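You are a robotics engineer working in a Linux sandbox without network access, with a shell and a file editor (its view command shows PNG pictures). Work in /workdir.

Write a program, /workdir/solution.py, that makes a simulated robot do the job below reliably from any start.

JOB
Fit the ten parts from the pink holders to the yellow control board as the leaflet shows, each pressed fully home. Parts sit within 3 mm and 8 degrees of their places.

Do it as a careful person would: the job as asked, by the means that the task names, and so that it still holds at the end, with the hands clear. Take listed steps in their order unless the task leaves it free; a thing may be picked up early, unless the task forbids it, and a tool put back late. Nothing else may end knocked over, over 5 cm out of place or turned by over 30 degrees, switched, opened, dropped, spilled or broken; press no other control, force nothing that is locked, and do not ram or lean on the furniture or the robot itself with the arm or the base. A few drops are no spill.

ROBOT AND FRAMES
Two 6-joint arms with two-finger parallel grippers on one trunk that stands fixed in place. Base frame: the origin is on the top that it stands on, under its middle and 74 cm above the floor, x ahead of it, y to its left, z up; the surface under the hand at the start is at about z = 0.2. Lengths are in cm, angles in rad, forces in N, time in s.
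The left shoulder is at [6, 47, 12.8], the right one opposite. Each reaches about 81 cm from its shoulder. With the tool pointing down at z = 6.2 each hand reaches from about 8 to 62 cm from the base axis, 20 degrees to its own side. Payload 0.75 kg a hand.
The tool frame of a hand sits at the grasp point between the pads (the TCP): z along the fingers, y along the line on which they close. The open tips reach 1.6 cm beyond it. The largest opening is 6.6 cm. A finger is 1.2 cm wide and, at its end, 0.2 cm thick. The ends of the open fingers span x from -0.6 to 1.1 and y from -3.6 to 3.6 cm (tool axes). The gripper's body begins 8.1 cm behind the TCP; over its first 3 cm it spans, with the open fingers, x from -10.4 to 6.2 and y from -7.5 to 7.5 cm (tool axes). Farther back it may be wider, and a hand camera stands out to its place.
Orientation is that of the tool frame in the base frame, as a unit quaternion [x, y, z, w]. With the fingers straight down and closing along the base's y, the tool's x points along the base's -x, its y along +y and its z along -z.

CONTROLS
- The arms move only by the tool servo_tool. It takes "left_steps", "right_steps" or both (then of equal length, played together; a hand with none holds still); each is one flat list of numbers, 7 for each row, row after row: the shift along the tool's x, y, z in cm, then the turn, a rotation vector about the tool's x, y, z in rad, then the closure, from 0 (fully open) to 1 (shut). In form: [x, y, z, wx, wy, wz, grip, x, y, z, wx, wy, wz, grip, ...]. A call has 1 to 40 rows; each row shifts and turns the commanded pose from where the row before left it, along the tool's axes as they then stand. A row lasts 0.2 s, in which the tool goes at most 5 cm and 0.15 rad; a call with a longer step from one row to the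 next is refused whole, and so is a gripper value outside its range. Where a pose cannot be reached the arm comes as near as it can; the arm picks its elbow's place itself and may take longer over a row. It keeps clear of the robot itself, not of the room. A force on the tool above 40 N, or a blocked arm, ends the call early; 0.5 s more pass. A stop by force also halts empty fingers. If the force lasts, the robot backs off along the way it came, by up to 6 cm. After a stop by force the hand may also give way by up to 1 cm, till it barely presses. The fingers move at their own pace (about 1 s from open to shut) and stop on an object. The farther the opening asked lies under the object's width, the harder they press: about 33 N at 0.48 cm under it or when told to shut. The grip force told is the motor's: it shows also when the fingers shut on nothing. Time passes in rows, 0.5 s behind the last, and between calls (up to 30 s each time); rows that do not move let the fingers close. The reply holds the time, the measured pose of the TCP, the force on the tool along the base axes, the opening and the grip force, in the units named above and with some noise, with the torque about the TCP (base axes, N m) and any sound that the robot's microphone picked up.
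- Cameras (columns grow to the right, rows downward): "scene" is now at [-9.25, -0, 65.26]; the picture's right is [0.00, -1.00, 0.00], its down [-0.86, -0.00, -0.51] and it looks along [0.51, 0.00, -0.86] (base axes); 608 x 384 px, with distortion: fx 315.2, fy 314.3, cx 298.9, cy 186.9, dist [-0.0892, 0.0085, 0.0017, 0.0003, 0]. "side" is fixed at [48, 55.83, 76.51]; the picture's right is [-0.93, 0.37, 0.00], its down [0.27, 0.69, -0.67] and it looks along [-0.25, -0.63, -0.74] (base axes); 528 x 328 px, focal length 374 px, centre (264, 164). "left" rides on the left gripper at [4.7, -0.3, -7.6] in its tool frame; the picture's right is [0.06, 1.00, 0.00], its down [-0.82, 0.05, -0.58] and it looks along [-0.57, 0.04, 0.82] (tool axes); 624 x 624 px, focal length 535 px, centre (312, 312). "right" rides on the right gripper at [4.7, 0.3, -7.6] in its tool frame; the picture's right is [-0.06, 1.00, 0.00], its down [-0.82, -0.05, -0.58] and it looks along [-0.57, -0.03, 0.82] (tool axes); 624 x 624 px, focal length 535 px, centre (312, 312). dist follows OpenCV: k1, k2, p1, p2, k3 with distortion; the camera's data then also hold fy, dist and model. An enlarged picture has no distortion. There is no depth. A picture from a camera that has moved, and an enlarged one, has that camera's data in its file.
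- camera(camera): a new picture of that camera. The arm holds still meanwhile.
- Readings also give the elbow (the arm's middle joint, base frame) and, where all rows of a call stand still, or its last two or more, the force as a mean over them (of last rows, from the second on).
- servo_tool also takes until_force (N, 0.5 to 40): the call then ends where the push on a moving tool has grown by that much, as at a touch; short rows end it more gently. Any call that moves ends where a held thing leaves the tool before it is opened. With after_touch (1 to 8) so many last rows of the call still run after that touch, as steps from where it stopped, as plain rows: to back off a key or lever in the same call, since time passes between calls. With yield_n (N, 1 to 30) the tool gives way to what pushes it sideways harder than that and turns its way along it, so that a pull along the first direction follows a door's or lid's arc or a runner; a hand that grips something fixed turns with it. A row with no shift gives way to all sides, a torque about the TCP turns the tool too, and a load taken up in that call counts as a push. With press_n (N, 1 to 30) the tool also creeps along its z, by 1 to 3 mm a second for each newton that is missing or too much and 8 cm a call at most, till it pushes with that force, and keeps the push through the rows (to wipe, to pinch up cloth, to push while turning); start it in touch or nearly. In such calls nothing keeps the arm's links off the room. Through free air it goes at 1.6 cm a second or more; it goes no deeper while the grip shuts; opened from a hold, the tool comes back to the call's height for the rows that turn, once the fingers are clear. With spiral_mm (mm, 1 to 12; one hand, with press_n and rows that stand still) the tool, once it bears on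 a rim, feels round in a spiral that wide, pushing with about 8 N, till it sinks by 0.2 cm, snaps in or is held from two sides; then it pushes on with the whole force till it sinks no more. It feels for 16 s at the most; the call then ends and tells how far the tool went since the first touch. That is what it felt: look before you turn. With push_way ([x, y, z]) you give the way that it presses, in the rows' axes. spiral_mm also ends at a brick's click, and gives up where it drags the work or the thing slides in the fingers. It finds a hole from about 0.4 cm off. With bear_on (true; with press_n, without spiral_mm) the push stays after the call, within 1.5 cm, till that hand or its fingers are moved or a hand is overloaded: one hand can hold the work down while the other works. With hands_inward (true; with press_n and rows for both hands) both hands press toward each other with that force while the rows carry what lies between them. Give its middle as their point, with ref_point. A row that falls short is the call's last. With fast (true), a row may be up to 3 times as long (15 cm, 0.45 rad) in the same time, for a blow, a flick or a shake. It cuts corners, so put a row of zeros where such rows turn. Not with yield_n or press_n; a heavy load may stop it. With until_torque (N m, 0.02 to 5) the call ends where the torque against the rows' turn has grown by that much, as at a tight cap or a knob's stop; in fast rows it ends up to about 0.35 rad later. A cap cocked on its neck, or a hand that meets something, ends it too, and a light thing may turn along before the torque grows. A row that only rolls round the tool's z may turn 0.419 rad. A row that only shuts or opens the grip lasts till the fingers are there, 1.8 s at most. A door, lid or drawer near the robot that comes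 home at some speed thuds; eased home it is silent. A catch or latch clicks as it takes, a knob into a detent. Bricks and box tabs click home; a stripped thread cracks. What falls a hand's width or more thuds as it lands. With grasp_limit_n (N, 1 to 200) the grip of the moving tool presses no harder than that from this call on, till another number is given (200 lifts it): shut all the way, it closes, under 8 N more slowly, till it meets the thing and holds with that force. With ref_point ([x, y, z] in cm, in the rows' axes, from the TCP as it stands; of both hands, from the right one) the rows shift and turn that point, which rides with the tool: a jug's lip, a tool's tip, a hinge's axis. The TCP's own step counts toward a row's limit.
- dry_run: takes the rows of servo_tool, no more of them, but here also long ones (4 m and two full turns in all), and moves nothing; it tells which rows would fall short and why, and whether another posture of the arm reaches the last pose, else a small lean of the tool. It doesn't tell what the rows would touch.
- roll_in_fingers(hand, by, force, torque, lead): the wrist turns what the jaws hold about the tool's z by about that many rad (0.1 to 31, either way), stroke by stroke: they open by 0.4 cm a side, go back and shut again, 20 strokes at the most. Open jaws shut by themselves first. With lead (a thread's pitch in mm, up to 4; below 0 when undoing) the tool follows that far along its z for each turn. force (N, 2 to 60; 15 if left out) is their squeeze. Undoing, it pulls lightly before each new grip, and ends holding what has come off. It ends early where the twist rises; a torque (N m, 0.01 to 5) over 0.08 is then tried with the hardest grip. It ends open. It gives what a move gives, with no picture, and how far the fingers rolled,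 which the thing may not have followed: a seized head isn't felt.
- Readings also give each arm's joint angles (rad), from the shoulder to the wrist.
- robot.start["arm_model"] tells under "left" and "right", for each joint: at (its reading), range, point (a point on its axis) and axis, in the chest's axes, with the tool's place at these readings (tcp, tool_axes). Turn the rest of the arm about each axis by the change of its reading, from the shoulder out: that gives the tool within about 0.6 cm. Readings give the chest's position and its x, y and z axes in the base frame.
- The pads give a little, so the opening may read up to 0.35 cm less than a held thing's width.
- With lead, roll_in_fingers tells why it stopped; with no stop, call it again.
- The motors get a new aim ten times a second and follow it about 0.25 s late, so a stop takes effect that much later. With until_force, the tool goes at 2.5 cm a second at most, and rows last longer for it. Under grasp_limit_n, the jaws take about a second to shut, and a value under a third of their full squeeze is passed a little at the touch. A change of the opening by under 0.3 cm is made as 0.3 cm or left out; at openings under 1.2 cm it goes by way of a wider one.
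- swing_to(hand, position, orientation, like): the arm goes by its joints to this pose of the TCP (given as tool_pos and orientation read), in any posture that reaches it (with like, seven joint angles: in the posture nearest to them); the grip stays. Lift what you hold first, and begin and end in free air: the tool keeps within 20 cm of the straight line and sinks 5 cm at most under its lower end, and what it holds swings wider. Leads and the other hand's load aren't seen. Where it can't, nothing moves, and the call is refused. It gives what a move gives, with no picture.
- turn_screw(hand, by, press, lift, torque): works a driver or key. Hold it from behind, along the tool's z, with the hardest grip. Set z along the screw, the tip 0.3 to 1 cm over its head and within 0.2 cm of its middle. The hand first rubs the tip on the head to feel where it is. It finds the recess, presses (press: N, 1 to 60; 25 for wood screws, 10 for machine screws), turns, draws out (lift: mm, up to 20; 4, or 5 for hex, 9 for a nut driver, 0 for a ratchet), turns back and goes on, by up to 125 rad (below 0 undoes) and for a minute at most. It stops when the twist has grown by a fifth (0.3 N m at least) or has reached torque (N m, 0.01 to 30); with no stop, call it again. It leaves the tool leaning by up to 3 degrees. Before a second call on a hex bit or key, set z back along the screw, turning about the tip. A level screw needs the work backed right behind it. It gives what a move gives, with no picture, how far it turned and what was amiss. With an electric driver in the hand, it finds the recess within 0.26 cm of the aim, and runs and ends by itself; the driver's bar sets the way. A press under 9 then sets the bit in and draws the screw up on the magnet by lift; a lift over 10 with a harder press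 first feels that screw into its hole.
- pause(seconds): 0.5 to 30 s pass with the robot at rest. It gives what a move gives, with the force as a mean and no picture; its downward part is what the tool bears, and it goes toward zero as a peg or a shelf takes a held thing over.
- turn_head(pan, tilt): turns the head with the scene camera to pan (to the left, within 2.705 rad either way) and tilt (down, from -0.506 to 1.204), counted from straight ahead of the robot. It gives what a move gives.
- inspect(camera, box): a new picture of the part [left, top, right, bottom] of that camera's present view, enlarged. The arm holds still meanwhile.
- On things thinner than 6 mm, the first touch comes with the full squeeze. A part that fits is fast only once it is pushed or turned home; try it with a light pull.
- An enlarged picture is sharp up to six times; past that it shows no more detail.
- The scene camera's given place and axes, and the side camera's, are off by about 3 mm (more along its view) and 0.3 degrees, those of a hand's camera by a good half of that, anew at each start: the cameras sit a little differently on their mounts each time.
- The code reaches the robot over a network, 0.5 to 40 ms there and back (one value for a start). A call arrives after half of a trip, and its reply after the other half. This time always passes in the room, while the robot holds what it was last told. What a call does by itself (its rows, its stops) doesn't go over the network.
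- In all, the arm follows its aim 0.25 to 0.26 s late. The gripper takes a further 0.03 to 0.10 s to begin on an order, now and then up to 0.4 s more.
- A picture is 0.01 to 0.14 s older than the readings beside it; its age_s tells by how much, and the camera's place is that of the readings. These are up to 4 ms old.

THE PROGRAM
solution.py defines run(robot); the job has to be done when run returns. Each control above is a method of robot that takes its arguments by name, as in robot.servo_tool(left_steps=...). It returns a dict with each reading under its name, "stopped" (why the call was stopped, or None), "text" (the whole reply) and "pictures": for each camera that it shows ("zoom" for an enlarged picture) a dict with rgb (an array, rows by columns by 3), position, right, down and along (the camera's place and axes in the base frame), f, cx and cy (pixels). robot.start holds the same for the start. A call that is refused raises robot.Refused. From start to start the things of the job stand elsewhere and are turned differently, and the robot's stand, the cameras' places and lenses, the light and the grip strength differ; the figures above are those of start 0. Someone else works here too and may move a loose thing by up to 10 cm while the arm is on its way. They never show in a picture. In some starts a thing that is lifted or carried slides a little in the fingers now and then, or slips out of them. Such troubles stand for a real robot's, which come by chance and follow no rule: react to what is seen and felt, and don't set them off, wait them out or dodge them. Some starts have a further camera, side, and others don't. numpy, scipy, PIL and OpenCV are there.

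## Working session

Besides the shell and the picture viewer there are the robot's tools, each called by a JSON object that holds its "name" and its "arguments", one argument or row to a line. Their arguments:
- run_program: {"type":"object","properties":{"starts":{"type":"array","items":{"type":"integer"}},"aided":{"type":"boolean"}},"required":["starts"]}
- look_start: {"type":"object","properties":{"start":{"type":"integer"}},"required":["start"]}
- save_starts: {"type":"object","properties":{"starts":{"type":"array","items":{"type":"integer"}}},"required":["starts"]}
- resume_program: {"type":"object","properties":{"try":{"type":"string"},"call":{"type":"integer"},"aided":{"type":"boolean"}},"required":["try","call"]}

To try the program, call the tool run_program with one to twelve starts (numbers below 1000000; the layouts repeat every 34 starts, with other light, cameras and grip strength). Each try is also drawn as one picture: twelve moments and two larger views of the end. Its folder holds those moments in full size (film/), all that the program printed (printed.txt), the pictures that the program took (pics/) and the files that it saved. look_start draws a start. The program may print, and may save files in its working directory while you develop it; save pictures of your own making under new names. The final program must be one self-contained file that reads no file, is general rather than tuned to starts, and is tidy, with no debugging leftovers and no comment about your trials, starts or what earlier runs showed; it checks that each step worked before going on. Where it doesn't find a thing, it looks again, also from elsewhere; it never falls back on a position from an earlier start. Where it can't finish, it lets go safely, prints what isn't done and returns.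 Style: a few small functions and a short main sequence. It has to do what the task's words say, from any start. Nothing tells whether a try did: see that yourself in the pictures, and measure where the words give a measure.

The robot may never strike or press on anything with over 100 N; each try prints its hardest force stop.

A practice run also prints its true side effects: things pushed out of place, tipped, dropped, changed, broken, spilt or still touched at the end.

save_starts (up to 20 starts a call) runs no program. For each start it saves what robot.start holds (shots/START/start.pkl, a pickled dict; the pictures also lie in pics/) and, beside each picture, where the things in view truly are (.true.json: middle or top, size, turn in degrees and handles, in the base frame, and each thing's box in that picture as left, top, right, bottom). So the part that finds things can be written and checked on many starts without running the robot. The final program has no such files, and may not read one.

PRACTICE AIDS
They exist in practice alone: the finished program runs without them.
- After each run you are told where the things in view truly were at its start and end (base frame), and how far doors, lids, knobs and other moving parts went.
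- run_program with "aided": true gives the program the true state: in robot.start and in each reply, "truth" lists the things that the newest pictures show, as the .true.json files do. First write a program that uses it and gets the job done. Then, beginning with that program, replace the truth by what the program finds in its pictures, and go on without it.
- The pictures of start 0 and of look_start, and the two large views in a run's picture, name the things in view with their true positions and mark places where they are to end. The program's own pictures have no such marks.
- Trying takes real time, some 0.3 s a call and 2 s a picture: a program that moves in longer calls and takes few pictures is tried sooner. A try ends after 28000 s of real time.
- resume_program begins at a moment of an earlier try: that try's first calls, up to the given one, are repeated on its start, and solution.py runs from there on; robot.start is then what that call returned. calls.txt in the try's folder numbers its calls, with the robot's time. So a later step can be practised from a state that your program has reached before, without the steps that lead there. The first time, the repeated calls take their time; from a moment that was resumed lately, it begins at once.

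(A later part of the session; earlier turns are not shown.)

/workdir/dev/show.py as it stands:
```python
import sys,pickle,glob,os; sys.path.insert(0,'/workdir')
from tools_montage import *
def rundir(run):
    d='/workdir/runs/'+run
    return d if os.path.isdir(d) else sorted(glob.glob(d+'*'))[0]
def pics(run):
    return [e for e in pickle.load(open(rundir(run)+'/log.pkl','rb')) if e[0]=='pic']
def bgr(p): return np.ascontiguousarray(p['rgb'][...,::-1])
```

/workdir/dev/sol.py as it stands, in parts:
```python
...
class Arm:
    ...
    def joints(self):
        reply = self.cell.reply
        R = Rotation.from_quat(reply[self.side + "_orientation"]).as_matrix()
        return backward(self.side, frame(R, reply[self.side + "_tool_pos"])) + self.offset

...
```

```bash
cd /workdir && cat src/80_skills.py src/90_main.py
```

```text
# ---------------------------------------------------------------- finding and taking a part

class Track:
    """Where a part is, and the evidence gathered so far for that pose and for each of its twins."""

    def __init__(self, part, pose):
        self.part, self.pose, self.votes = part, pose, np.zeros(len(part.twins))
        self.width, self.quality = None, 0.0

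    def update(self, view, spread, anchor=np.eye(4), vote=True):
        """Refines the pose, which is kept relative to the anchor, and tells how well the view bears it out."""
        part = self.part
        T, patch = follow(part, anchor @ self.pose, view, spread, anchor[:3, :3])
        if vote and part.twins[1:]:
            poses = [fit(part.shape, T @ twin, view, spread, (4, 3), axes=anchor[:3, :3]) for twin in part.twins]
            self.votes += [patch.evidence(pose) for pose in poses]
            T, self.votes = poses[self.votes.argmax()], np.roll(self.votes, -self.votes.argmax())
        self.pose, self.quality = inv(anchor) @ T, quality(part.shape, T, view)
        dbg.draw("track " + part.name, view, [(part.shape, T)], self.quality, self.votes[1:] - self.votes[0], dbg.error(view, part, T)) #DBG
        return self.quality


def scout(cell, part):
    """Looks over the table with the hand cameras for a part that the scene camera does not show."""
    near_board = [apply(cell.board, [x, y, -2]) for x, y in ((9, 7), (9, -7), (0, 13), (0, -13), (0, 0))]
    for spot in near_board + [np.array([x, y, 0.5]) for y in (-36, -16, 4, 24) for x in (14, 30, 46)]:
        arm = cell.nearest_arm(spot)
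        arm.other.park()
        arm.open(OPENING)
        try:
            arm.look(spot, np.arctan2(*(cell.board[:3, 3] - spot)[1::-1]), slant=0.2, distance=24)
        except Setback:
            continue
        view = arm.view()
        known = cell.world.solids + [("paper", corners, 0) for _, corners, _ in placed(view.blockers[0][0].solids, view.tool)]
        view.blockers.append((cell.world, np.eye(4)))
        for place in Chart([view], 1.2).candidates(part, known, 3):
            evidence, share, T = search(part, view, place, cell.world, part.rests)[0]
            dbg.draw("scout " + part.name, view, [(part.shape, T)], evidence, share, place, dbg.error(view, part, T)) #DBG
            if evidence > 2 and share > 0.45 and not cell.mistaken(part, apply(T, part.middle)):
                return T
    cell.mistakes = [mistake for mistake in cell.mistakes if mistake[0] is not part]
    raise Setback(f"the {part.name} is nowhere to be seen")


def guess_pose(cell, part):
    """The likeliest pose of a loose part, which from here on no longer counts as being in the way."""
    guess = cell.loose.pop(part, None)
    cell.rebuild()
    if guess is not None:
        return guess
    others = [apply(T, other.middle) for other, T in cell.loose.items()]
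    for seen in cell.sightings:
        place = apply(seen.pose, seen.part.middle)
        if seen.part is part and seen.evidence > 0 and not cell.mistaken(part, place) and all(
                norm(place - other) > 1.5 for other in others):
            return seen.pose
    return scout(cell, part)


def close_view(arm, part, T, heading):
    place = apply(T, part.middle)
    arm.look(place, heading, points=apply(T, part.shape.corners))
    view = arm.view(place, 1.6)
    view.blockers.append((arm.cell.world, np.eye(4)))
    return view


def has_colour(cell, part, view, T):
    """Whether the thing at this pose is more like the part than like others of the same shape."""
    alike = [other for other in cell.parts if np.allclose(other.body, part.body)]
    best = max(alike, key=lambda other: Patch(other, view, apply(T, part.middle), 0.1).score(T)[0])
    return (best.shape.paint == part.shape.paint).all()


def examine(arm, part, guess):
    """Looks at a loose part from two sides and tells how it lies."""
    cell, place, spread = arm.cell, apply(guess, part.middle), (0.3, 0.3, 0.3, 0.08, 0.08, 0.08)
    arm.other.park()
    arm.open(OPENING)
    along = place - SHOULDERS[arm.side] if abs(guess[2, 2]) > 0.9 else guess[:3, 2]
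    first = close_view(arm, part, guess, np.arctan2(along[1], along[0]) + 0.5)
    found = search(part, first, place, cell.world, part.rests)
    if found[0][1] < 0.68:
        found = sorted(found + search(part, first, place, cell.world, ASKEW), key=lambda entry: -entry[0])
    dbg.draw("examine " + part.name, first, [(part.shape, found[0][2])], found[0][1], np.array([f[0] for f in found[:5]]), dbg.error(first, part, found[0][2])) #DBG
    if found[0][1] > 0.4:
        second = close_view(arm, part, found[0][2], np.arctan2(first.pose[1, 2], first.pose[0, 2]) + 2.2)
        again = [(evidence, *follow(part, T, second, spread)) for evidence, _, T in found[:6]]
        track = Track(part, max(again, key=lambda entry: entry[0] + entry[2].evidence(entry[1]))[1])
        track.update(second, spread)
        if min(track.update(first, spread), track.update(second, spread, vote=False)) > 0.48:
            if all(has_colour(cell, part, view, track.pose) for view in (first, second)):
                return track
    cell.mistakes.append((part, place))
    raise Setback(f"the {part.name} is not where it seemed to be")


def squared(part, held):
    """The nearest pose in the fingers in which the gripped faces lie flat on the pads."""
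    across = held[1, :3]
    k = np.abs(across).argmax()
    normal = unit(across * ([1, 1, 0] if part.round and k < 2 else np.eye(3)[k]))
    return held @ shift(*part.middle) @ turn(*np.cross(normal, across)) @ shift(*-part.middle)


def close_in(arm, track, grasp, anchor):
    """Brings the open hand round the part, looking at it again on the way, and shuts it."""
    part, pose = track.part, track.pose
    arm.travel(anchor() @ pose @ grasp.tool @ shift(z=-5))
    arm.open(grasp.opening)
    for back, spread in ((5, 0.45), (2.2, 0.2)):
        arm.settle(anchor() @ pose @ grasp.tool @ shift(z=-back), 0.3)
        view = arm.view()
        view.blockers.append((arm.cell.world, np.eye(4)))
        if track.update(view, (spread, spread, spread, 0.05, 0.05, 0.05), anchor()) < 0.38:
            raise Setback(f"lost sight of the {part.name}")
        pose = min((track.pose @ twin for twin in part.twins), key=lambda T: norm(rotvec(inv(T) @ pose)))
    arm.settle(anchor() @ pose @ grasp.tool, 0.12, pace=0.6)
    dbg.say("grasp", difference(arm.pose(), anchor() @ pose @ grasp.tool)) #DBG
    held = squared(part, inv(arm.pose()) @ anchor() @ track.pose)
    held[1, 3] -= apply(held, part.middle)[1]
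    arm.open(0)
    dbg.say("gap", arm.gap, grasp.width) #DBG
    if not max(0.08, grasp.width - 0.55) < arm.gap < grasp.width + 0.4:
        arm.open(grasp.opening)
        raise Setback(f"missed the {part.name}")
    track.pose, track.width, track.quality, arm.held = held, grasp.width, np.inf, track


def check_hold(arm, view=None):
    """Measures anew how the part sits in the fingers, and seeks it more widely where it may have slid."""
    track, part, spread = arm.held, arm.held.part, (0.15, 0.15, 0.15, 0.006, 0.06, 0.006)
    if arm.gap < 0.06:
        arm.held = None
        raise Setback(f"the {part.name} has slipped out")
    view, before = view or arm.view(), track.quality
    track.pose = squared(part, track.pose)
    if track.update(view, spread, view.tool, vote=before == np.inf) < min(0.85 * before, 0.7):
        T = view.tool @ track.pose
        patch = Patch(part, view, apply(T, part.middle), 1.2)
        slid = [patch.slide(view.tool @ shift(z=1 + z) @ turn(y=pitch) @ shift(z=-1) @ track.pose, view.tool[:3, 2])
                for pitch in np.arange(-0.75, 0.8, 0.15) for z in (-0.4, 0, 0.4, 0.8)]
        poses = [fit(part.shape, pose, view, spread, axes=view.tool[:3, :3]) for _, pose in sorted(slid, key=lambda s: -s[0])[:4]]
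        best = max(poses, key=patch.evidence)
        if patch.evidence(best) > patch.evidence(T) + 1.5:
            dbg.say("SLID", patch.evidence(best), patch.evidence(T), difference(inv(view.tool) @ best, track.pose)) #DBG
            track.pose = inv(view.tool) @ best
            track.update(view, spread, view.tool, vote=False)
    dbg.say("held", track.pose[:3, 3], arm.gap) #DBG
    if track.quality < 0.3 or abs(arm.gap - track.width) > 0.7:
        raise Setback(f"the {part.name} sits askew in the fingers")


def back_off(arm, distance):
    """Draws the hand back along its fingers."""
    arm.glide(arm.pose() @ shift(z=-distance), learn=False)


def lift(arm, height):
    """Raises the hand, leaning to or from the shoulder where the arm needs the room."""
    T = arm.pose()
    outward = unit(np.r_[(T[:3, 3] - SHOULDERS[arm.side])[:2], 0])
    goals = [shift(*UP * height + outward * lean * height) @ T for lean in (0, 0.4, -0.4, 0.8, -0.8)]
    arm.glide(max(goals, key=lambda goal: min(arm.leeway(goal), 0.02)), 1.5, learn=False)


def pick(cell, part):
    """Takes a loose part; returns the arm that holds it."""
    guess = guess_pose(cell, part)
    track = examine(best_pick(cell, part, guess)[0], part, guess)
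    arm, grasp = best_pick(cell, part, track.pose)
    dbg.plan(cell, part, track.pose) #DBG
    if not grasp:
        raise Setback(f"no way to get at the {part.name}")
    dbg.say("pick", arm.side, grasp.cost, grasp.width, grasp.opening, grasp.tool[:3, 2], grasp.tool[:3, 3]) #DBG
    arm.other.park()
    cell.forget(apply(track.pose, part.middle))
    close_in(arm, track, grasp, lambda: np.eye(4))
    back_off(arm, 3)
    lift(arm, 4)
    check_hold(arm)
    return arm


def let_go(arm, spare, distance):
    arm.held = None
    arm.open(min(OPENING, arm.gap + spare))
    back_off(arm, distance)


def put_down(arm):
    goal = plan_parking(arm, arm.held.part, arm.held.pose)
    dbg.say("PUT DOWN", arm.held.part.name, goal[:3, 3], goal[:3, 2], (goal @ arm.held.pose)[2, :3]) #DBG
    arm.travel(shift(z=4) @ goal)
    arm.glide(shift(z=1.5) @ goal)
    arm.glide(shift(z=-0.15) @ goal, 0.5, learn=False)
    let_go(arm, 1.2, 4)
    lift(arm, 3)


def hand_over(giver, meeting):
    taker, track = giver.other, giver.held
    giver.travel(meeting.pose @ inv(track.pose))
    check_hold(giver)
    close_in(taker, track, meeting.grasp, giver.pose)
    let_go(giver, 1.6, 5)
    check_hold(taker)
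    giver.park()
    return taker


# ---------------------------------------------------------------- seating a part

def see_board(cell, view, without):
    """The board's pose in a view, in which the fitted parts other than one count as hiding it."""
    view.blockers += [(part.shape, cell.board @ part.seat) for part in cell.fitted if part is not without]
    board, share = fit_board(view, cell.board, 12)
    dbg.state['share'] = share #DBG
    return board


class Approach:
    """Steers the tip of a held part onto its socket."""

    def __init__(self, arm, seat):
        self.arm, self.seat, self.part = arm, seat, arm.held.part
        self.trim, self.fix = np.zeros(3), np.zeros(3)

    def sight(self):
        """Sees the board and the held part together; returns the way from the socket's mouth to the tip."""
        arm, part, view = self.arm, self.part, self.arm.view()
        check_hold(arm, view)
        T = view.tool @ arm.held.pose
        view.blockers.append((part.shape, T))
        self.seen = see_board(arm.cell, view, part) @ inv(arm.cell.board) @ self.seat
        self.tip, self.ray = apply(arm.held.pose, part.tip), apply(T, part.tip) - view.eye
        error = apply(T, part.tip) - apply(self.seen, part.tip + part.stroke * UP) + self.fix
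        dbg.say("seat", dbg.state['share'], difference(self.seen, self.seat)[:3], "off", error, np.degrees(rotvec(inv(self.seen) @ T))) #DBG
        return error

    def hover(self, aside, height):
        goal = shift(*aside + self.trim - self.fix) @ self.seen @ shift(z=self.part.stroke + height) @ inv(self.arm.held.pose)
        if self.arm.leeway(goal) < -0.1 or norm(self.trim) > 1.5 or not self.arm.glide(goal, 0.4, learn=False):
            raise Setback(f"the {self.part.name} cannot be brought over its socket")
        return self.sight() - aside - height * UP

    def lower(self, aside, height, tolerance):
        """Comes down till the tip hovers close to the aim, then lets it sink. Tells how far under the mouth it got."""
        for attempt in range(6):
            self.hover(aside, 1.0)
            error = self.hover(aside, height)
            self.trim -= error * (0.8 if norm(error[:2]) > 0.2 else 0.4)
            if norm(error[:2]) < tolerance + 0.012 * attempt:
                break
        self.arm.dive(error[2] + 1.6 * height, 6, self.tip)
        depth = -self.sight()[2]
        dbg.say("DIVE", aside[:2], attempt, error, depth, self.arm.cell.reply[self.arm.side + "_contact_force"]) #DBG
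        return depth

    def enter(self):
        """Touches down beside the hole, which tells the depth that the camera judges poorly, then finds the hole."""
        self.sight()
        self.trim -= 0.8 * self.hover(np.zeros(3), 1.6)
        self.fix = np.clip(self.lower(-0.55 * self.seat[:3, 1], 0.45, 0.15), -0.35, 0.35) * self.ray / self.ray[2]
        for aside in ((0, 0), (0, 0), (0.1, 0), (-0.1, 0), (0, 0.08), (0, -0.08), (0.2, 0), (-0.2, 0), (0, 0)):
            depth = self.lower(self.arm.pose()[:3, :2] @ aside * [1, 1, 0], 0.25, 0.06)
            if 0.04 < depth < 0.25:
                self.arm.push(17, self.tip)
                depth = -self.sight()[2]
                dbg.say("DIVE2", depth) #DBG
            if depth > 0.18:
                return
        raise Setback(f"the {self.part.name} does not go in")


def insert(arm, seat):
    """Puts the held part into its socket, presses it and lets go. Tells whether it snapped home."""
    track = arm.held
    arm.travel(seat @ shift(z=track.part.stroke + 2.8) @ inv(track.pose))
    dbg.checkpoint(arm.cell, 'hover' + str(arm.cell.parts.index(track.part))) #DBG
    approach = Approach(arm, seat)
    approach.enter()
    snapped = arm.press((17, 22, 27, 32, 36), approach.tip)
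    let_go(arm, 1.0, 4)
    return snapped


def standing(cell, view, part):
    """How far a part stands above its seat; None if the view does not show it in its socket."""
    board = see_board(cell, view, part)
    view.blockers.append((BOARD, board))
    seat = board @ part.seat
    patch = Patch(part, view, apply(seat, part.middle), 1.0)
    T = max((seat @ shift(z=z) for z in np.arange(-0.1, part.stroke + 0.1, 0.05)), key=lambda T: patch.score(T)[0])
    T = fit(part.shape, T, view, (0.03, 0.03, 0.3, 0.02, 0.02, 0.02), (5, 3, 3))
    dbg.draw("STANDING " + part.name, view, [(part.shape, T)], difference(T, seat)[2], quality(part.shape, T, view), difference(T, seat), patch.evidence(T)) #DBG
    there = quality(part.shape, T, view) > 0.45 and patch.evidence(T) > 1 and norm((T - seat)[:2, 3]) < 0.2
    return (T - seat)[2, 3] if there else None


def tamp(cell, part, proud, forces):
    """Presses on top of a part with the shut fingertips. Returns the arm and whether the part snapped home."""
    tip, top = np.array([0.25, 0, TIP]), cell.board @ part.seat @ shift(z=part.body[2] + proud)
    options = [(strain(arm, T) + strain(arm, shift(z=4) @ T) + norm(lean) + tightness(clearance(hand_shape(0.0), T, cell.world), 0, 1), arm, T)
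               for arm in cell.arms.values() for yaw in (-PI / 2, PI / 2) for lean in itertools.product((0, -0.3, 0.3), repeat=2)
               for T in [top @ turn(*lean) @ turn(z=yaw) @ frame(DOWN) @ shift(*-tip)]]
    _, arm, goal = min(options, key=lambda option: option[0])
    arm.other.park()
    arm.travel(shift(z=3) @ goal)
    arm.open(0)
    goal = see_board(cell, arm.view(), None) @ inv(cell.board) @ goal
    for height in (1.2, 0.4):
        arm.settle(shift(z=height) @ goal, 0.1, pace=0.4)
    arm.dive(0.6, 6, tip)
    snapped = arm.press(forces, tip)
    back_off(arm, 3)
    arm.open(OPENING)
    return arm, snapped


def secure(arm, part, snapped):
    """Sees to it that a part in its socket is fully home. Tells whether it is in its socket at all."""
    for forces in ((20, 28, 35), (25, 48), (25, 60), ()):
        proud = standing(arm.cell, arm.view(), part)
        if proud is None:
            return False
        if proud < 0.25 and (snapped or len(forces) < 3):
            arm.cell.fitted.append(part)
            arm.cell.rebuild()
            lift(arm, 4)
            return True
        if forces:
            arm, snapped = tamp(arm.cell, part, proud, forces)
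    raise Setback(f"the {part.name} does not go fully home")


def found_in_socket(cell, part):
    """Whether the part is in its socket already, as after a slip; it is then pressed home."""
    seat = cell.board @ part.seat
    if standing(cell, cell.view(seat[:3, 3], 6), part) is None:
        return False
    arm = cell.nearest_arm(seat[:3, 3])
    arm.open(OPENING)
    arm.look(seat[:3, 3], 0.0, distance=15)
    return secure(arm, part, False)


# ---------------------------------------------------------------- the job

def fit_part(cell, part):
    cell.survey()
    dbg.checkpoint(cell, f"part{cell.parts.index(part)}_{dbg.state['calls']}") #DBG
    if part not in cell.loose and found_in_socket(cell, part):
        return
    arm = next((arm for arm in cell.arms.values() if arm.held and arm.held.part is part), None) or pick(cell, part)
    seat = plan_insertion(arm, part, inv(arm.held.pose), arm.held.width)[1]
    if seat is None:
        meeting = plan_meeting(arm, inv(arm.held.pose), arm.held.width, receiving_grasps(arm.other, part))
        if meeting:
            dbg.say("meeting", meeting.cost, meeting.grasp.width, meeting.grasp.tool[:3, 2], meeting.grasp.tool[:3, 3], meeting.pose[:3, 3]) #DBG
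            arm = hand_over(arm, meeting)
            seat = plan_insertion(arm, part, inv(arm.held.pose), arm.held.width)[1]
    if seat is None:
        raise Setback(f"the {part.name} has to be taken anew from the table")
    if not secure(arm, part, insert(arm, seat)):
        raise Setback(f"the {part.name} is not in its socket")


def clear_hands(cell):
    """Lays down what is held and parks both arms, the empty hand first."""
    for arm in sorted(cell.arms.values(), key=lambda arm: arm.held is not None):
        for _ in range(3):
            try:
                arm.bias = SAG
                if arm.held:
                    lift(arm, 4)
                    put_down(arm)
                elif arm.room(arm.pose(), arm.hand) < 3:
                    let_go(arm, 1.0, 4)
                    lift(arm, 3)
                arm.park()
                break
            except (Setback, cell.robot.Refused) as trouble:
                print("While clearing the hands:", trouble)
                dbg.say("SETBACK while clearing", trouble) #DBG


def persist(cell, step, attempts):
    """Tries a step till it works; tells whether it did."""
    attempts = min(attempts, 6) #DBG
    for _ in range(attempts):
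        try:
            step()
            return True
        except Exception as trouble:
            print("Setback:", trouble)
            dbg.trouble(trouble) #DBG
            clear_hands(cell)
    return False


def run(robot):
    cell = Cell(robot, parts_in_order())
    cell, resumed = dbg.begin(globals(), robot) #DBG
    set_up = [cell.find_board] + [arm.calibrate for arm in cell.arms.values()]
    set_up = set_up * (not resumed) #DBG
    if all(persist(cell, step, 3) for step in set_up):
        for part in cell.parts * 2:
            if dbg.again(part): continue #DBG
            if part not in cell.fitted:
                persist(cell, functools.partial(fit_part, cell, part), 10)
    clear_hands(cell)
    missing = [part.name for part in cell.parts if part not in cell.fitted]
    print("Not done: " + ", ".join(missing) if missing else "All ten parts are fitted.")
```

```bash
cd /workdir && cat dev/dbg.py && cat dev/l.sh dev/ins.py dev/ov.py && ls runs | tail -30 && df -h . | tail -1
```

```text
import os; os.environ['OMP_NUM_THREADS']=os.environ['OPENBLAS_NUM_THREADS']='1'
import numpy as np, cv2, pickle, time, sys
cv2.setNumThreads(1)
np.set_printoptions(suppress=True,precision=2,linewidth=200)
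state=dict(n=0,pic=0,truth=None,calls=0,t=0,t0=time.time(),last=None); ON=True; SAVE=True
def fmt(a):
    if isinstance(a,(float,np.floating)): return f'{a:.2f}'
    return str(a)
def say(*a):
    line=f"[{state['calls']} {state['t']:.0f}s {time.time()-state['t0']:.0f}r{time.process_time():.0f}] "+' '.join(fmt(x) for x in a)
    if SAVE: open('dbg.txt','a').write(line+'\n')
    else: print(line)
def moved(arm):
    r=arm.cell.reply; state['t']=r['time_s']; state['move']=state['calls']
    head=r['text'].split('time_s')[0].strip()
    extra=[l for l in r['text'].splitlines() if not l.startswith(('time_s','left','right','chest','head pan','stops so far','stopped in'))]
    if SAVE: open('joints.txt','a').write(' '.join(map(str,[state['calls'],int(arm.side=='left'),*arm.aim,*(arm.joints()-arm.offset),*r[arm.side+'_contact_force'],*r[arm.side+'_ft_torque']]))+'\n')
    if r['stopped'] or extra: say('REPLY',arm.side,r['stopped'],extra)
def shot(view,picture,reply,arm):
    state['pic']+=1; view.rgb=picture['rgb']; view.id=state['calls']; view.picture=picture; view.arm=arm
    view.truth=reply.get('truth')
def draw(tag,view,things,*a):
    say(f'#{state["n"]}',tag,*a)
    if not ON: return
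    import __main__
    from sol import visible_edges,apply
    shape,T=things[0]; u=view.pixels(apply(T,shape.corners)); lo,hi=u.min(0),u.max(0)
    c=(lo+hi)/2; half=max((hi-lo).max()*.75,40)
    if half>250: c,half=view.size/2,max(view.size)/2
    S=400; k=S/2/half; M=np.array([[k,0,S/2-k*c[0]],[0,k,S/2-k*c[1]]])
    img=cv2.warpAffine(np.clip(view.image[...,::-1]*1.15,0,255).astype('u1'),M,(S,S),flags=cv2.INTER_LINEAR)
    for (shape,T),col in zip(things,((255,0,255),(255,255,0),(0,255,255))):
        for p in view.pixels(apply(T,visible_edges(shape,T,view)[0]))@M[:,:2].T+M[:,2]: cv2.circle(img,tuple(np.round(p*8).astype(int)),5,col,-1,cv2.LINE_AA,3)
    lab=f'{state["n"]} {tag} '+' '.join(fmt(x) for x in a[:2])
    cv2.putText(img,lab,(3,14),0,.45,(0,0,0),3); cv2.putText(img,lab,(3,14),0,.45,(0,255,255),1)
    os.makedirs('ov',exist_ok=True); cv2.imwrite(f'ov/{state["n"]:03d}.jpg',img)
    if SAVE:
        p={k:v for k,v in view.picture.items() if k!='rgb'}; arm=view.arm
        rec=dict(tag=tag,picture=p,jpg=cv2.imencode('.jpg',view.rgb,[cv2.IMWRITE_JPEG_QUALITY,97,cv2.IMWRITE_JPEG_SAMPLING_FACTOR,cv2.IMWRITE_JPEG_SAMPLING_FACTOR_444])[1],pose=view.pose,gain=view.image.mean((0,1))/view.rgb.mean((0,1)),T=[t for _,t in things],args=a,truth=view.truth,
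          blockers=[(s.solids,t) for s,t in view.blockers],side=arm and arm.side,gap=arm and arm.gap,tool=getattr(view,'tool',None),joints=getattr(view,'joints',None),id=view.id)
        pickle.dump(rec,open(f'ov/{state["n"]:03d}.pkl','wb'))
    state['n']+=1
KEY={'green fuse':'green blade','red fuse':'red blade','orange fuse':'orange blade','relay K1':'relay','relay K2':'relay','controller card':'card','green plug':'green term','grey plug':'grey term','display':'display','knob':'knob'}
def error(view,part,T):
    if not view.truth: return ''
    c=T[:3,:3]@part.middle+T[:3,3]; ts=[t for t in view.truth if KEY[part.name] in t['name']]
    if not ts: return 'no truth'
    t=min(ts,key=lambda t:np.linalg.norm(c-t['centre'])); yaw=np.degrees(np.arctan2(-T[1,1],-T[0,1]))
    return f"true {t['centre']} err {c-t['centre']} yaw {(yaw-t['yaw']+180)%360-180:.0f} tilt {np.degrees(np.arccos(np.clip(T[2,2],-1,1))):.0f}/{t['tilt']}"

class Proxy:
    def __init__(s,robot): s._r=robot; s.start=robot.start; s.Refused=robot.Refused
    def __getattr__(s,name):
        f=getattr(s._r,name)
        def call(**k):
            r=f(**k); state['calls']+=1; state['last']=r
            if r.get('truth'): state['truth']=r['truth']
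            return r
        return call
def checkpoint(cell,tag):
    import copy
    def plain(v):
        n=type(v).__name__
        if n=='Part': return ('@part',v.name)
        if n=='Track': return ('@track',{k:plain(x) for k,x in v.__dict__.items()})
        if n=='Shape': return ('@shape',v.solids)
        if n=='View': return None
        if n=='Sighting': return ('@sighting',[plain(x) for x in v])
        if n=='tuple' and len(v)==2 and type(v[0]).__name__=='Part': return ('@pair',[plain(x) for x in v])
        if n in('dict','defaultdict','Counter'): return ('@dict',[(plain(k),plain(x)) for k,x in v.items()],n)
        if n=='list': return [plain(x) for x in v]
        return v
    d=dict(cell={k:plain(v) for k,v in cell.__dict__.items() if k not in('robot','arms','parts','world','views')},
      arms={s:{k:plain(v) for k,v in a.__dict__.items() if k!='cell'} for s,a in cell.arms.items()},calls=state.get('move',0),n=state['n'],start=cell.robot.start)
    pickle.dump(d,open(f'ck_{tag}.pkl','wb')); say('CK',tag,'call',state.get('move',0)); open('/workdir/dev/ck_index.txt','a').write(f"{cell.reply['time_s']}|{cell.reply['left_tool_pos']}|{cell.reply['right_tool_pos']}|{os.path.abspath(f'ck_{tag}.pkl')}\n")
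def restore(g,robot,path=None):
    import collections
    if not path:
        st=robot.start; rows=[l.strip().split('|') for l in open('/workdir/dev/ck_index.txt')]
        rows=[r for r in rows if os.path.exists(r[3]) and os.path.dirname(r[3]).split('_')[-1]==os.getcwd().split('_')[-1] and not os.path.dirname(r[3])==os.getcwd()]
        path=min(rows,key=lambda r:abs(float(r[0])-st['time_s'])*.1+np.abs(np.array(eval(r[1]))-st['left_tool_pos']).sum()+np.abs(np.array(eval(r[2]))-st['right_tool_pos']).sum())[3]; print('resumed',path)
    d=pickle.load(open(path,'rb'))
    parts=g['parts_in_order'](); by={p.name:p for p in parts}
    def full(v):
        if isinstance(v,tuple) and len(v)>1 and isinstance(v[0],str) and v[0][0]=='@':
            if v[0]=='@part': return by[v[1]]
            if v[0]=='@sighting': return g['Sighting'](*[full(x) for x in v[1]])
            if v[0]=='@pair': return tuple(full(x) for x in v[1])
            if v[0]=='@shape': return g['Shape'](v[1],.5)
            if v[0]=='@dict':
                r={full(k):full(x) for k,x in v[1]}
                return r if v[2]=='dict' else collections.Counter(r) if v[2]=='Counter' else collections.defaultdict(list,r)
            t=g['Track'].__new__(g['Track']); t.__dict__.update({k:full(x) for k,x in v[1].items()}); return t
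        if isinstance(v,list): return [full(x) for x in v]
        return v
    class R: start=d['start']
    cell=g['Cell'](R,parts); cell.robot=robot
    if robot is not None: robot.start=d['start']
    cell.__dict__.update({k:full(v) for k,v in d['cell'].items()})
    for s,a in cell.arms.items(): a.__dict__.update({k:full(v) for k,v in d['arms'][s].items()})
    state['calls'],state['n']=d['calls'],d['n']; cell.rebuild()
    return cell
def begin(g,robot):
    """returns (cell, resumed)"""
    resumed=robot.start.get('time_s',1)>0.5; robot=Proxy(robot)
    return (restore(g,robot),True) if resumed else (g['Cell'](robot,g['parts_in_order']()),False)

def trouble(e):
    import traceback
    say('SETBACK',e)
    if type(e).__name__!='Setback': say('CRASH',traceback.format_exc()); print(traceback.format_exc()[-600:])
def stock(cell,chart):
    from sol import apply,MAP,MAP_SCALE,on_ray
    class V: truth=state['truth']
    bad=[]
    for p in cell.parts:
        if p in cell.fitted: continue
        if p not in cell.loose: bad.append(p.name+':none')
    say('stock',{p.name:tuple(float(x) for x in apply(T,p.middle).round(1)) for p,T in cell.loose.items()},bad,len(cell.bystanders))
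    img=np.clip(chart.image[...,::-1],0,255).astype('u1').copy()
    for _,c,_ in cell.world.solids:
        u=((on_ray(chart.eye,c,chart.height)[:,:2]-MAP[0,0])*MAP_SCALE).round().astype('i4'); cv2.polylines(img,[cv2.convexHull(u)],True,(255,0,255),1)
    os.makedirs('ov',exist_ok=True); cv2.imwrite(f"ov/chart{state['calls']:04d}.jpg",img.transpose(1,0,2)[::-1,::-1])
def plan(cell,part,T):
    if SAVE: pickle.dump(dict(part=part.name,T=T,world=cell.world.solids,board=cell.board,arms={s:(a.offset,a.base) for s,a in cell.arms.items()}),open(f"plan{state['calls']:04d}.pkl",'wb'))

_seen=set()
def again(part):
    r=part.name in _seen; _seen.add(part.name); return r
#!/bin/bash
# usage: l.sh RUN fromcall tocall [grep -v pattern]
d=$(ls -d /workdir/runs/$1* | head -1); awk -v a=$2 -v b=$3 '{c=substr($1,2)+0; if (substr($1,1,1)!="[" ) {if(p) print} else if (c>=a && c<=b) {p=1; print} else p=0}' $d/dbg.txt | grep -v -e adjust -e calibrate -e leaflet -e '] holder' -e sighting -e "${4:-zzzz}" | sed 's/  */ /g; s/\[ /[/g; s/np.float64//g; s/^\[\([0-9]*\) [^]]*\]/\1/' | cut -c1-${W:-170}
"""one line per insertion"""
import sys,re,glob
for pat in sys.argv[1:]:
  for d in sorted(glob.glob(f'/workdir/runs/{pat}*')):
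    print('==',d.split('/')[-1]); cur=None; last=None; pick=''
    for l in open(d+'/dbg.txt'):
        l=re.sub(r' +',' ',l.replace('[ ','[')).strip(); call=l.split()[0][1:] if l else ''
        if ' track ' in l: last=l
        if '] pick ' in l: pick=l.split('] pick ')[1].split('[')[0]
        if '] meeting ' in l: pick+='> '+' '.join(l.split('] meeting ')[1].split()[:2])
        if 'CK hover' in l: cur=dict(call=call,dives=[],tilt=[],push=[],st=[])
        if cur is None: continue
        if '] DIVE ' in l:
            m=re.search(r'DIVE \[.*?\] (\d) \[.*?\] (\S+)',l); cur['dives'].append(m.group(2)+'/'+m.group(1)); 
            cur['name']=last.split(' track ')[1].split(' [')[0]; 
            if 'tilt' in last: cur['tilt'].append(last.split('tilt ')[1])
        if 'DIVE2' in l: cur['dives'].append('('+l.split()[-1]+')')
        if '] push ' in l and l.endswith(('True','False')): cur['push']=l.split('] push ')[1].split()[0]+l.split()[-1][0]
        if 'STANDING' in l: cur['st'].append(' '.join(l.split('STANDING ')[1].split('[')[0].split()[-2:])+':'+str(cur['push']))
        if 'SETBACK' in l or 'CK part' in l:
            print(cur['call'],cur.get('name'),'|',pick,'|',' '.join(cur['dives']),'| tilt',' '.join(cur['tilt'][:3]),'|',cur['st'],l.split('SETBACK')[1] if 'SETBACK' in l else ''); cur=None
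    if cur: print(cur['call'],cur.get('name'),'|',pick,'|',' '.join(cur['dives']),'| tilt',' '.join(cur['tilt'][:3]),'|',cur['st'])
"""usage: ov.py RUN n n-m ...  -> tmp/a.png"""
import sys; sys.path.insert(0,'/workdir/dev')
from show import *
d=rundir(sys.argv[1]); ids=[]
for a in sys.argv[2:]:
    if a[0].isdigit(): ids+=list(range(int(a.split('-')[0]),int(a.split('-')[-1])+1))
    else: ids+=[int(l.split('#')[1].split()[0]) for l in open(d+'/dbg.txt') if '#' in l and a in l]
ims=[cv2.imread(f'{d}/ov/{i:03d}.jpg') for i in ids]; ims=[i for i in ims if i is not None]
if len(ims)>20: ims=[cv2.resize(i,(266,266),interpolation=cv2.INTER_AREA) for i in ims]
cv2.imwrite('/workdir/tmp/a.png',montage(ims,min(len(ims),4 if len(ims)<=12 else 5 if len(ims)<=20 else 7)))
011_start0
012_start0
013_start0
014_start0
015_start0
015_start1
015_start3
016_start0
016_start1
016_start3
016_start5
017_start0
018_start0
019_start0
020_start0
021_start0
022_start0
023_start3
024_start1
025_start1
026_start3
027_start0
028_start0
028_start1
029_start2
029_start3
029_start4
029_start5
029_start6
029_start7
/dev/vda        252G  6.2G   75G   8% /
```

```bash
cd /workdir && cat dev/rec.py dev/ed.py build.py; ls dev; ls runs/029_start2 | head -30; for s in 2 3 4 5 6 7; do echo "== $s"; grep -a "Setback\|While\|Not done\|All ten" runs/029_start$s/printed.txt | sort | uniq -c | sort -rn; done
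```

```text
import sys; sys.path.insert(0,'/workdir/dev')
import dbg; dbg.SAVE=False
from show import *
from sol import *
import sol
def load(run,n):
    r=pickle.load(open(f'{rundir(run)}/ov/{n:03d}.pkl','rb')); p=dict(r['picture'],rgb=cv2.imdecode(r['jpg'],1))
    v=View(p,r['pose'],r['gain'],[(Shape(s,2.0),t) for s,t in r['blockers']]); v.rgb=p['rgb']; v.picture=p; v.truth=r['truth']; v.arm=None; v.tool=r['tool']; v.joints=r['joints']
    return v,r
def ids(run,word):
    return [int(l.split('#')[1].split()[0]) for l in open(rundir(run)+'/dbg.txt') if '#' in l and word in l]
def overlay(view,things,S=400,gain=1.15,margin=.62,label=''):
    shape,T=things[0]; u=view.pixels(apply(T,shape.corners)); lo,hi=u.min(0),u.max(0)
    c=(lo+hi)/2; half=max((hi-lo).max()*margin,30)
    if half>330: c,half=view.size/2,max(view.size)/2
    k=S/2/half; M=np.array([[k,0,S/2-k*c[0]],[0,k,S/2-k*c[1]]])
    img=cv2.warpAffine(np.clip(view.image[...,::-1]*gain,0,255).astype('u1'),M,(S,S),flags=cv2.INTER_LINEAR)
    for (shape,T),col in zip(things,((255,0,255),(255,255,0),(0,255,255))):
        for p in view.pixels(apply(T,visible_edges(shape,T,view)[0]))@M[:,:2].T+M[:,2]: cv2.circle(img,tuple(np.round(p*8).astype(int)),5,col,-1,cv2.LINE_AA,3)
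    cv2.putText(img,label,(3,14),0,.45,(0,0,0),3); cv2.putText(img,label,(3,14),0,.45,(0,255,255),1)
    return img
def save(ims,cols=4,name='a'): cv2.imwrite(f'/workdir/tmp/{name}.png',montage(ims,min(cols,len(ims))))
def edit(p,*pairs):
    p='/workdir/src/'+p if '/' not in p else p
    s=open(p).read()
    for a,b in pairs:
        assert s.count(a)==1,(p,a,s.count(a))
        s=s.replace(a,b)
    open(p,'w').write(s)
def swap(p,start,end,new):
    """replace from the line `start` up to (not including) `end`"""
    p='/workdir/src/'+p; s=open(p).read()
    assert s.count(start)==1,(p,start,s.count(start))
    i=s.index(start); j=s.index(end,i+1) if end else len(s)
    open(p,'w').write(s[:i]+new+s[j:])
import glob,sys,re
src=''.join(open(f).read() for f in sorted(glob.glob('/workdir/src/*.py')))
if 'final' in sys.argv:
    src=''.join(l for l in src.splitlines(True) if '#DBG' not in l)
    open('/workdir/solution.py','w').write(src.rstrip()+'\n')
else:
    open('/workdir/dev/sol.py','w').write(src)
    open('/workdir/solution.py','w').write(src+''.join(open(f'/workdir/dev/{a}.py').read() for a in sys.argv[1:]))
__pycache__
ba.py
ba_board.py
ck_index.txt
common.py
crops.py
dbg.py
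e_ba.py
e_fine.py
e_ins.py
e_one.py
e_survey.py
e_two.py
e_wob.py
ed.py
exp1.py
exp2.py
ins.py
kin.py
l.sh
lib0.py
log.sh
ov.py
parts0.py
plot.py
rec.py
resume.txt
seat.sh
show.py
sol.py
t_lay.py
t_plan.py
t_q.py
t_q2.py
t_q3.py
t_search.py
t_way.py
vis0.py
calls.txt
ck_hover0.pkl
ck_hover1.pkl
ck_hover2.pkl
ck_hover3.pkl
ck_hover4.pkl
ck_hover5.pkl
ck_hover6.pkl
ck_hover7.pkl
ck_hover8.pkl
ck_hover9.pkl
ck_part0_142.pkl
ck_part0_163.pkl
ck_part0_190.pkl
ck_part0_96.pkl
ck_part1_303.pkl
ck_part2_419.pkl
ck_part3_549.pkl
ck_part4_632.pkl
ck_part5_713.pkl
ck_part5_890.pkl
ck_part6_1024.pkl
ck_part7_1132.pkl
ck_part7_1156.pkl
ck_part7_1199.pkl
ck_part7_1290.pkl
ck_part8_1320.pkl
ck_part8_1332.pkl
ck_part8_1351.pkl
ck_part9_1436.pkl
== 2
      5 Setback: the right arm met something
      1 Setback: the grey plug is not in its socket
      1 Setback: the display is not where it seemed to be
      1 Setback: the controller card does not go in
      1 Setback: missed the grey plug
      1 All ten parts are fitted.
== 3
      2 Setback: the controller card is nowhere to be seen
      2 Setback: the controller card is not in its socket
      1 Setback: the controller card is not where it seemed to be
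      1 Setback: the controller card does not go in
      1 Not done: controller card
== 4
      3 Setback: the grey plug is not where it seemed to be
      3 Setback: the display is not where it seemed to be
      3 Setback: lost sight of the grey plug
      2 Setback: the left arm met something
      2 Setback: the knob is not where it seemed to be
      2 Setback: the controller card is not in its socket
      1 Setback: the green plug is not in its socket
      1 Setback: the green fuse does not go in
      1 Setback: missed the knob
      1 Setback: lost sight of the knob
      1 Setback: lost sight of the green fuse
      1 Not done: grey plug, knob
== 5
      3 Setback: the controller card is not where it seemed to be
      2 Setback: the knob has to be taken anew from the table
      1 Setback: the green plug has to be taken anew from the table
      1 Setback: the green fuse is not where it seemed to be
      1 Setback: the green fuse is not in its socket
      1 Setback: the controller card is nowhere to be seen
      1 Setback: the controller card does not go in
      1 Setback: the controller card cannot be brought over its socket
      1 Setback: lost sight of the green fuse
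      1 Not done: controller card
== 6
      1 Setback: the relay K1 has to be taken anew from the table
      1 Setback: the knob has to be taken anew from the table
      1 Setback: the green plug has to be taken anew from the table
      1 Setback: the display has to be taken anew from the table
      1 All ten parts are fitted.
== 7
      1 Setback: the knob has to be taken anew from the table
      1 Setback: the controller card is not in its socket
      1 Setback: the controller card has to be taken anew from the table
      1 Setback: missed the green fuse
      1 All ten parts are fitted.
```

```bash
cd /workdir && W=200 dev/l.sh 029_start2 96 165 | head -70; python3 - <<'E'
import numpy as np
np.set_printoptions(suppress=True,precision=0,linewidth=200)
J=np.loadtxt('runs/029_start2/joints.txt')
for r in J[(J[:,0]>=108)&(J[:,0]<=160)]:
    print(int(r[0]),'L' if r[1] else 'R',np.round(r[8:14],2).tolist(),(r[2:8]-r[8:14])*1e3,r[14:17])
E
```

```text
96 stock {'controller card': (40.6, -24.3, 3.2), 'display': (41.6, -32.8, 1.2), 'orange fuse': (24.2, 10.8, 0.6), 'green plug': (23.0, 4.8, 1.0), 'relay K1': (30.7, 11.7, 1.5), 'relay K2': (46.6, 10.4
96 CK part0_96 call 86
96 plans [('left', 6.1)]
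99 #63 examine green fuse 0.75 [13.9 9.39 3.77 3.75 2.75] true [40.1, 8.3, 0.8] err [0.13 0.2 -0.29] yaw 0 tilt 93/95
101 #64 track green fuse 0.79 [] true [40.1, 8.3, 0.8] err [0.13 0.15 -0.2 ] yaw -0 tilt 92/95
101 #65 track green fuse 0.75 [] true [40.1, 8.3, 0.8] err [0.14 0.21 -0.32] yaw 0 tilt 92/95
101 #66 track green fuse 0.79 [] true [40.1, 8.3, 0.8] err [0.12 0.16 -0.22] yaw -0 tilt 92/95
101 plans [('left', 6.4)]
101 pick left 6.37 2.90 4.30 [-0.97 0. 0.23] [1.39 0. 1.51]
106 #67 track green fuse 0.82 [] true [40.1, 8.3, 0.8] err [0.09 0.13 -0.19] yaw 0 tilt 95/95
108 #68 track green fuse 0.81 [] true [40.1, 8.3, 0.8] err [0.08 0.15 -0.16] yaw 0 tilt 98/95
110 grasp [-0.01 -0.1 0.02 -0. 0. 0. ]
111 gap 2.86 2.90
114 #69 track green fuse 0.39 [] true [40.2, 8.4, 4.7] err [-0.57 -0.04 0.95] yaw 1 tilt 100/41
114 SLID 11.73 3.85 [-0.54 0.1 1.54 -0. -0.43 0. ]
114 #70 track green fuse 0.71 [] true [40.2, 8.4, 4.7] err [0.07 0.08 -0.35] yaw 0 tilt 77/41
114 held [1.13 -0.09 2.55] 2.82
114 meeting 3.17 0.87 [0. 0.2 -0.98] [0. -0.58 2.69] [15. 0. 9.]
116 #71 track green fuse 0.49 [] true [15.2, -0.4, 9.2] err [0. 0.13 -0.33] yaw 2 tilt 18/20
116 SLID 11.39 6.00 [-0.15 -0.01 0.01 0. -0.64 0. ]
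116 #72 track green fuse 0.67 [] true [15.2, -0.4, 9.2] err [0.16 0.23 -0.19] yaw 2 tilt 19/20
116 held [0.94 -0.09 2.62] 2.82
121 SETBACK the right arm met something
126 PUT DOWN green fuse [16.12 -0.09 4.01] [-0.68 -0. -0.73] [0.05 -0. 1. ]
142 stock {'controller card': (40.6, -24.3, 3.2), 'display': (41.6, -32.8, 1.2), 'orange fuse': (24.2, 10.8, 0.6), 'green plug': (23.0, 4.8, 1.0), 'relay K1': (30.7, 11.7, 1.5), 'relay K2': (46.6, 10.
142 CK part0_142 call 133
142 plans [('left', 4.7), ('right', 2.4)]
145 #78 examine green fuse 0.80 [15.7 1.71 -0.37 -2.2 -2.22] true [13.4, 0.6, 0.4] err [0.21 0.19 0.04] yaw 3 tilt 89/88
147 #79 track green fuse 0.80 [] true [13.4, 0.6, 0.4] err [0.11 0.1 -0.25] yaw -0 tilt 86/88
147 #80 track green fuse 0.82 [] true [13.4, 0.6, 0.4] err [-0.03 0.2 -0.28] yaw 1 tilt 88/88
147 #81 track green fuse 0.80 [] true [13.4, 0.6, 0.4] err [0.1 0.1 -0.27] yaw -0 tilt 86/88
147 plans [('left', 5.4), ('right', 3.0)]
147 pick right 3.04 2.90 4.30 [-1. 0. -0.07] [1.49 0. 1.42]
152 SETBACK the right arm met something
163 stock {'controller card': (40.6, -24.3, 3.2), 'display': (41.6, -32.8, 1.2), 'orange fuse': (24.2, 10.8, 0.6), 'green plug': (23.0, 4.8, 1.0), 'relay K1': (30.7, 11.7, 1.5), 'relay K2': (46.6, 10.
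163 CK part0_163 call 156
163 plans [('left', 4.9), ('right', 2.6)]
109 L [-0.86, 0.86, 1.06, 0.08, 1.17, -0.89] [ 9. 11. -8. -2. -0.  5.] [-7.  8.  0.]
110 L [-0.85, 0.87, 1.06, 0.07, 1.17, -0.9] [ 7. 10.  2.  2.  0.  6.] [-3.  3.  2.]
111 L [-0.85, 0.87, 1.06, 0.07, 1.17, -0.89] [6. 8. 1. 4. 1. 3.] [-1.  1.  3.]
112 L [-0.85, 0.85, 1.04, 0.07, 1.22, -0.89] [ -3. -28. -18.   1.  17.   4.] [  4.  -2. -10.]
113 L [-0.86, 0.81, 0.99, 0.06, 1.32, -0.89] [  3. -11. -20.   2.  11.   4.] [-0.  0. -4.]
115 L [-0.94, 0.71, 1.45, -1.19, 1.39, 2.13] [  0. -11.   3.  -5.   7.   3.] [ 5. -7. -2.]
117 R [1.12, 0.72, 0.86, 0.3, 1.72, 2.26] [ 59.  20. -11.  46. -19.  19.] [ -2. -27.   4.]
118 R [1.16, 0.73, 0.85, 0.33, 1.71, 2.27] [22.  9. -8. 15. -8.  5.] [ -1. -13.   4.]
119 R [1.15, 0.75, 0.81, 0.33, 1.72, 2.3] [ 35.  19.   0.  18. -17.  -2.] [ -4. -25.   5.]
120 R [1.15, 0.75, 0.81, 0.33, 1.72, 2.29] [ 44.  26.  10.  24. -21. -12.] [  3. -11.  12.]
121 R [1.15, 0.76, 0.8, 0.33, 1.72, 2.29] [ 52.  28.  21.  31. -32.  -9.] [ -4. -24.   7.]
122 R [1.15, 0.76, 0.79, 0.33, 1.73, 2.29] [ 53.  23.  28.  30. -39.  -9.] [ -4. -25.   8.]
123 R [1.13, 0.82, 0.59, 0.32, 1.92, 2.33] [-14. -16.  -5.  22. -31.  -3.] [-14. -21. -18.]
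124 R [1.1, 0.86, 0.39, 0.32, 2.07, 2.38] [ 21.   6.  17.  20. -22.   1.] [ -6. -14.  -7.]
125 R [0.4, -0.13, 1.77, -0.01, 1.48, 0.47] [ 36.   2.  21.  -4. -10.  15.] [4. 1. 3.]
126 L [-0.94, 0.62, 1.41, -1.17, 1.43, 2.04] [  3. -16.  -5.  -2.   3.  -7.] [-0. -2. -5.]
127 L [-1.09, 0.9, 0.93, -0.67, 1.67, 2.1] [-5. -6. 21. -2. -9. 10.] [-5. 10. -0.]
128 L [-1.1, 0.93, 0.97, -0.67, 1.62, 2.15] [-4.  7. 15. -4. -1.  7.] [ 1. -1.  2.]
129 L [-1.1, 0.95, 1.0, -0.66, 1.59, 2.17] [-4. 12.  9. -8. -0.  6.] [ 2. -1.  3.]
130 L [-1.1, 0.95, 1.0, -0.66, 1.58, 2.17] [-4. 12.  5. -8.  3.  6.] [-0.  1.  3.]
131 L [-1.05, 0.96, 0.9, -0.64, 1.69, 2.14] [  2.   9. -14.  -6.   9.  -6.] [-4.  8. -1.]
132 L [-1.05, 0.93, 0.86, -0.64, 1.75, 2.09] [  2. -18.  -9.  -6.   8.   1.] [-0.  1. -5.]
133 L [-0.55, -0.3, 1.93, -0.03, 1.5, -0.54] [-2.  1. -3. 13. 13. -8.] [ 4. -2.  2.]
143 R [0.4, -0.14, 1.77, -0.01, 1.48, 0.47] [37.  7. 13. -3. -8. 15.] [2. 1. 1.]
144 R [1.31, 0.72, 1.11, -0.04, 1.31, -1.94] [ 21.  13. -12.  21. -11.  -9.] [-3. -9. -0.]
146 R [1.43, 0.83, 0.92, -0.03, 1.38, 2.72] [27.  8. -9. 23. -8.  3.] [ -1. -10.  -1.]
148 R [1.42, 0.77, 1.07, -0.03, 1.38, -1.33] [ 18. -15.   6.  26.  -8. -10.] [ 1. 11. -1.]
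149 R [1.41, 0.77, 1.07, -0.02, 1.38, -1.33] [ 18. -14.   3.  24.  -6.  -7.] [ 2. 11.  1.]
150 R [1.41, 0.76, 1.07, -0.02, 1.38, -1.33] [ 25. -14.   5.  27. -10.  -8.] [ 3. 10. -2.]
151 R [1.42, 0.76, 1.08, -0.02, 1.38, -1.34] [ 26.   7.  -0.  26. -12.  -3.] [-1. -7. -0.]
152 R [1.43, 0.76, 1.08, -0.01, 1.37, -1.34] [ 26.   9.  -6.  29. -11.  -3.] [ -1. -10.  -0.]
153 R [1.43, 0.76, 1.07, -0.01, 1.37, -1.34] [ 25.   9.  -5.  29. -12.  -4.] [-1. -9. -0.]
154 R [1.43, 0.73, 0.98, -0.01, 1.5, -1.34] [ 23. -16. -11.  25.  -4.  -4.] [ 1. -0. -4.]
155 R [1.43, 0.71, 0.91, -0.01, 1.6, -1.34] [ 23. -14.  -9.  26.  -7.  -4.] [ 0.  0. -4.]
156 R [0.41, -0.13, 1.76, -0.01, 1.48, 0.47] [ 26.  -3.  23.  -5. -10.  19.] [5. 3. 4.]
```

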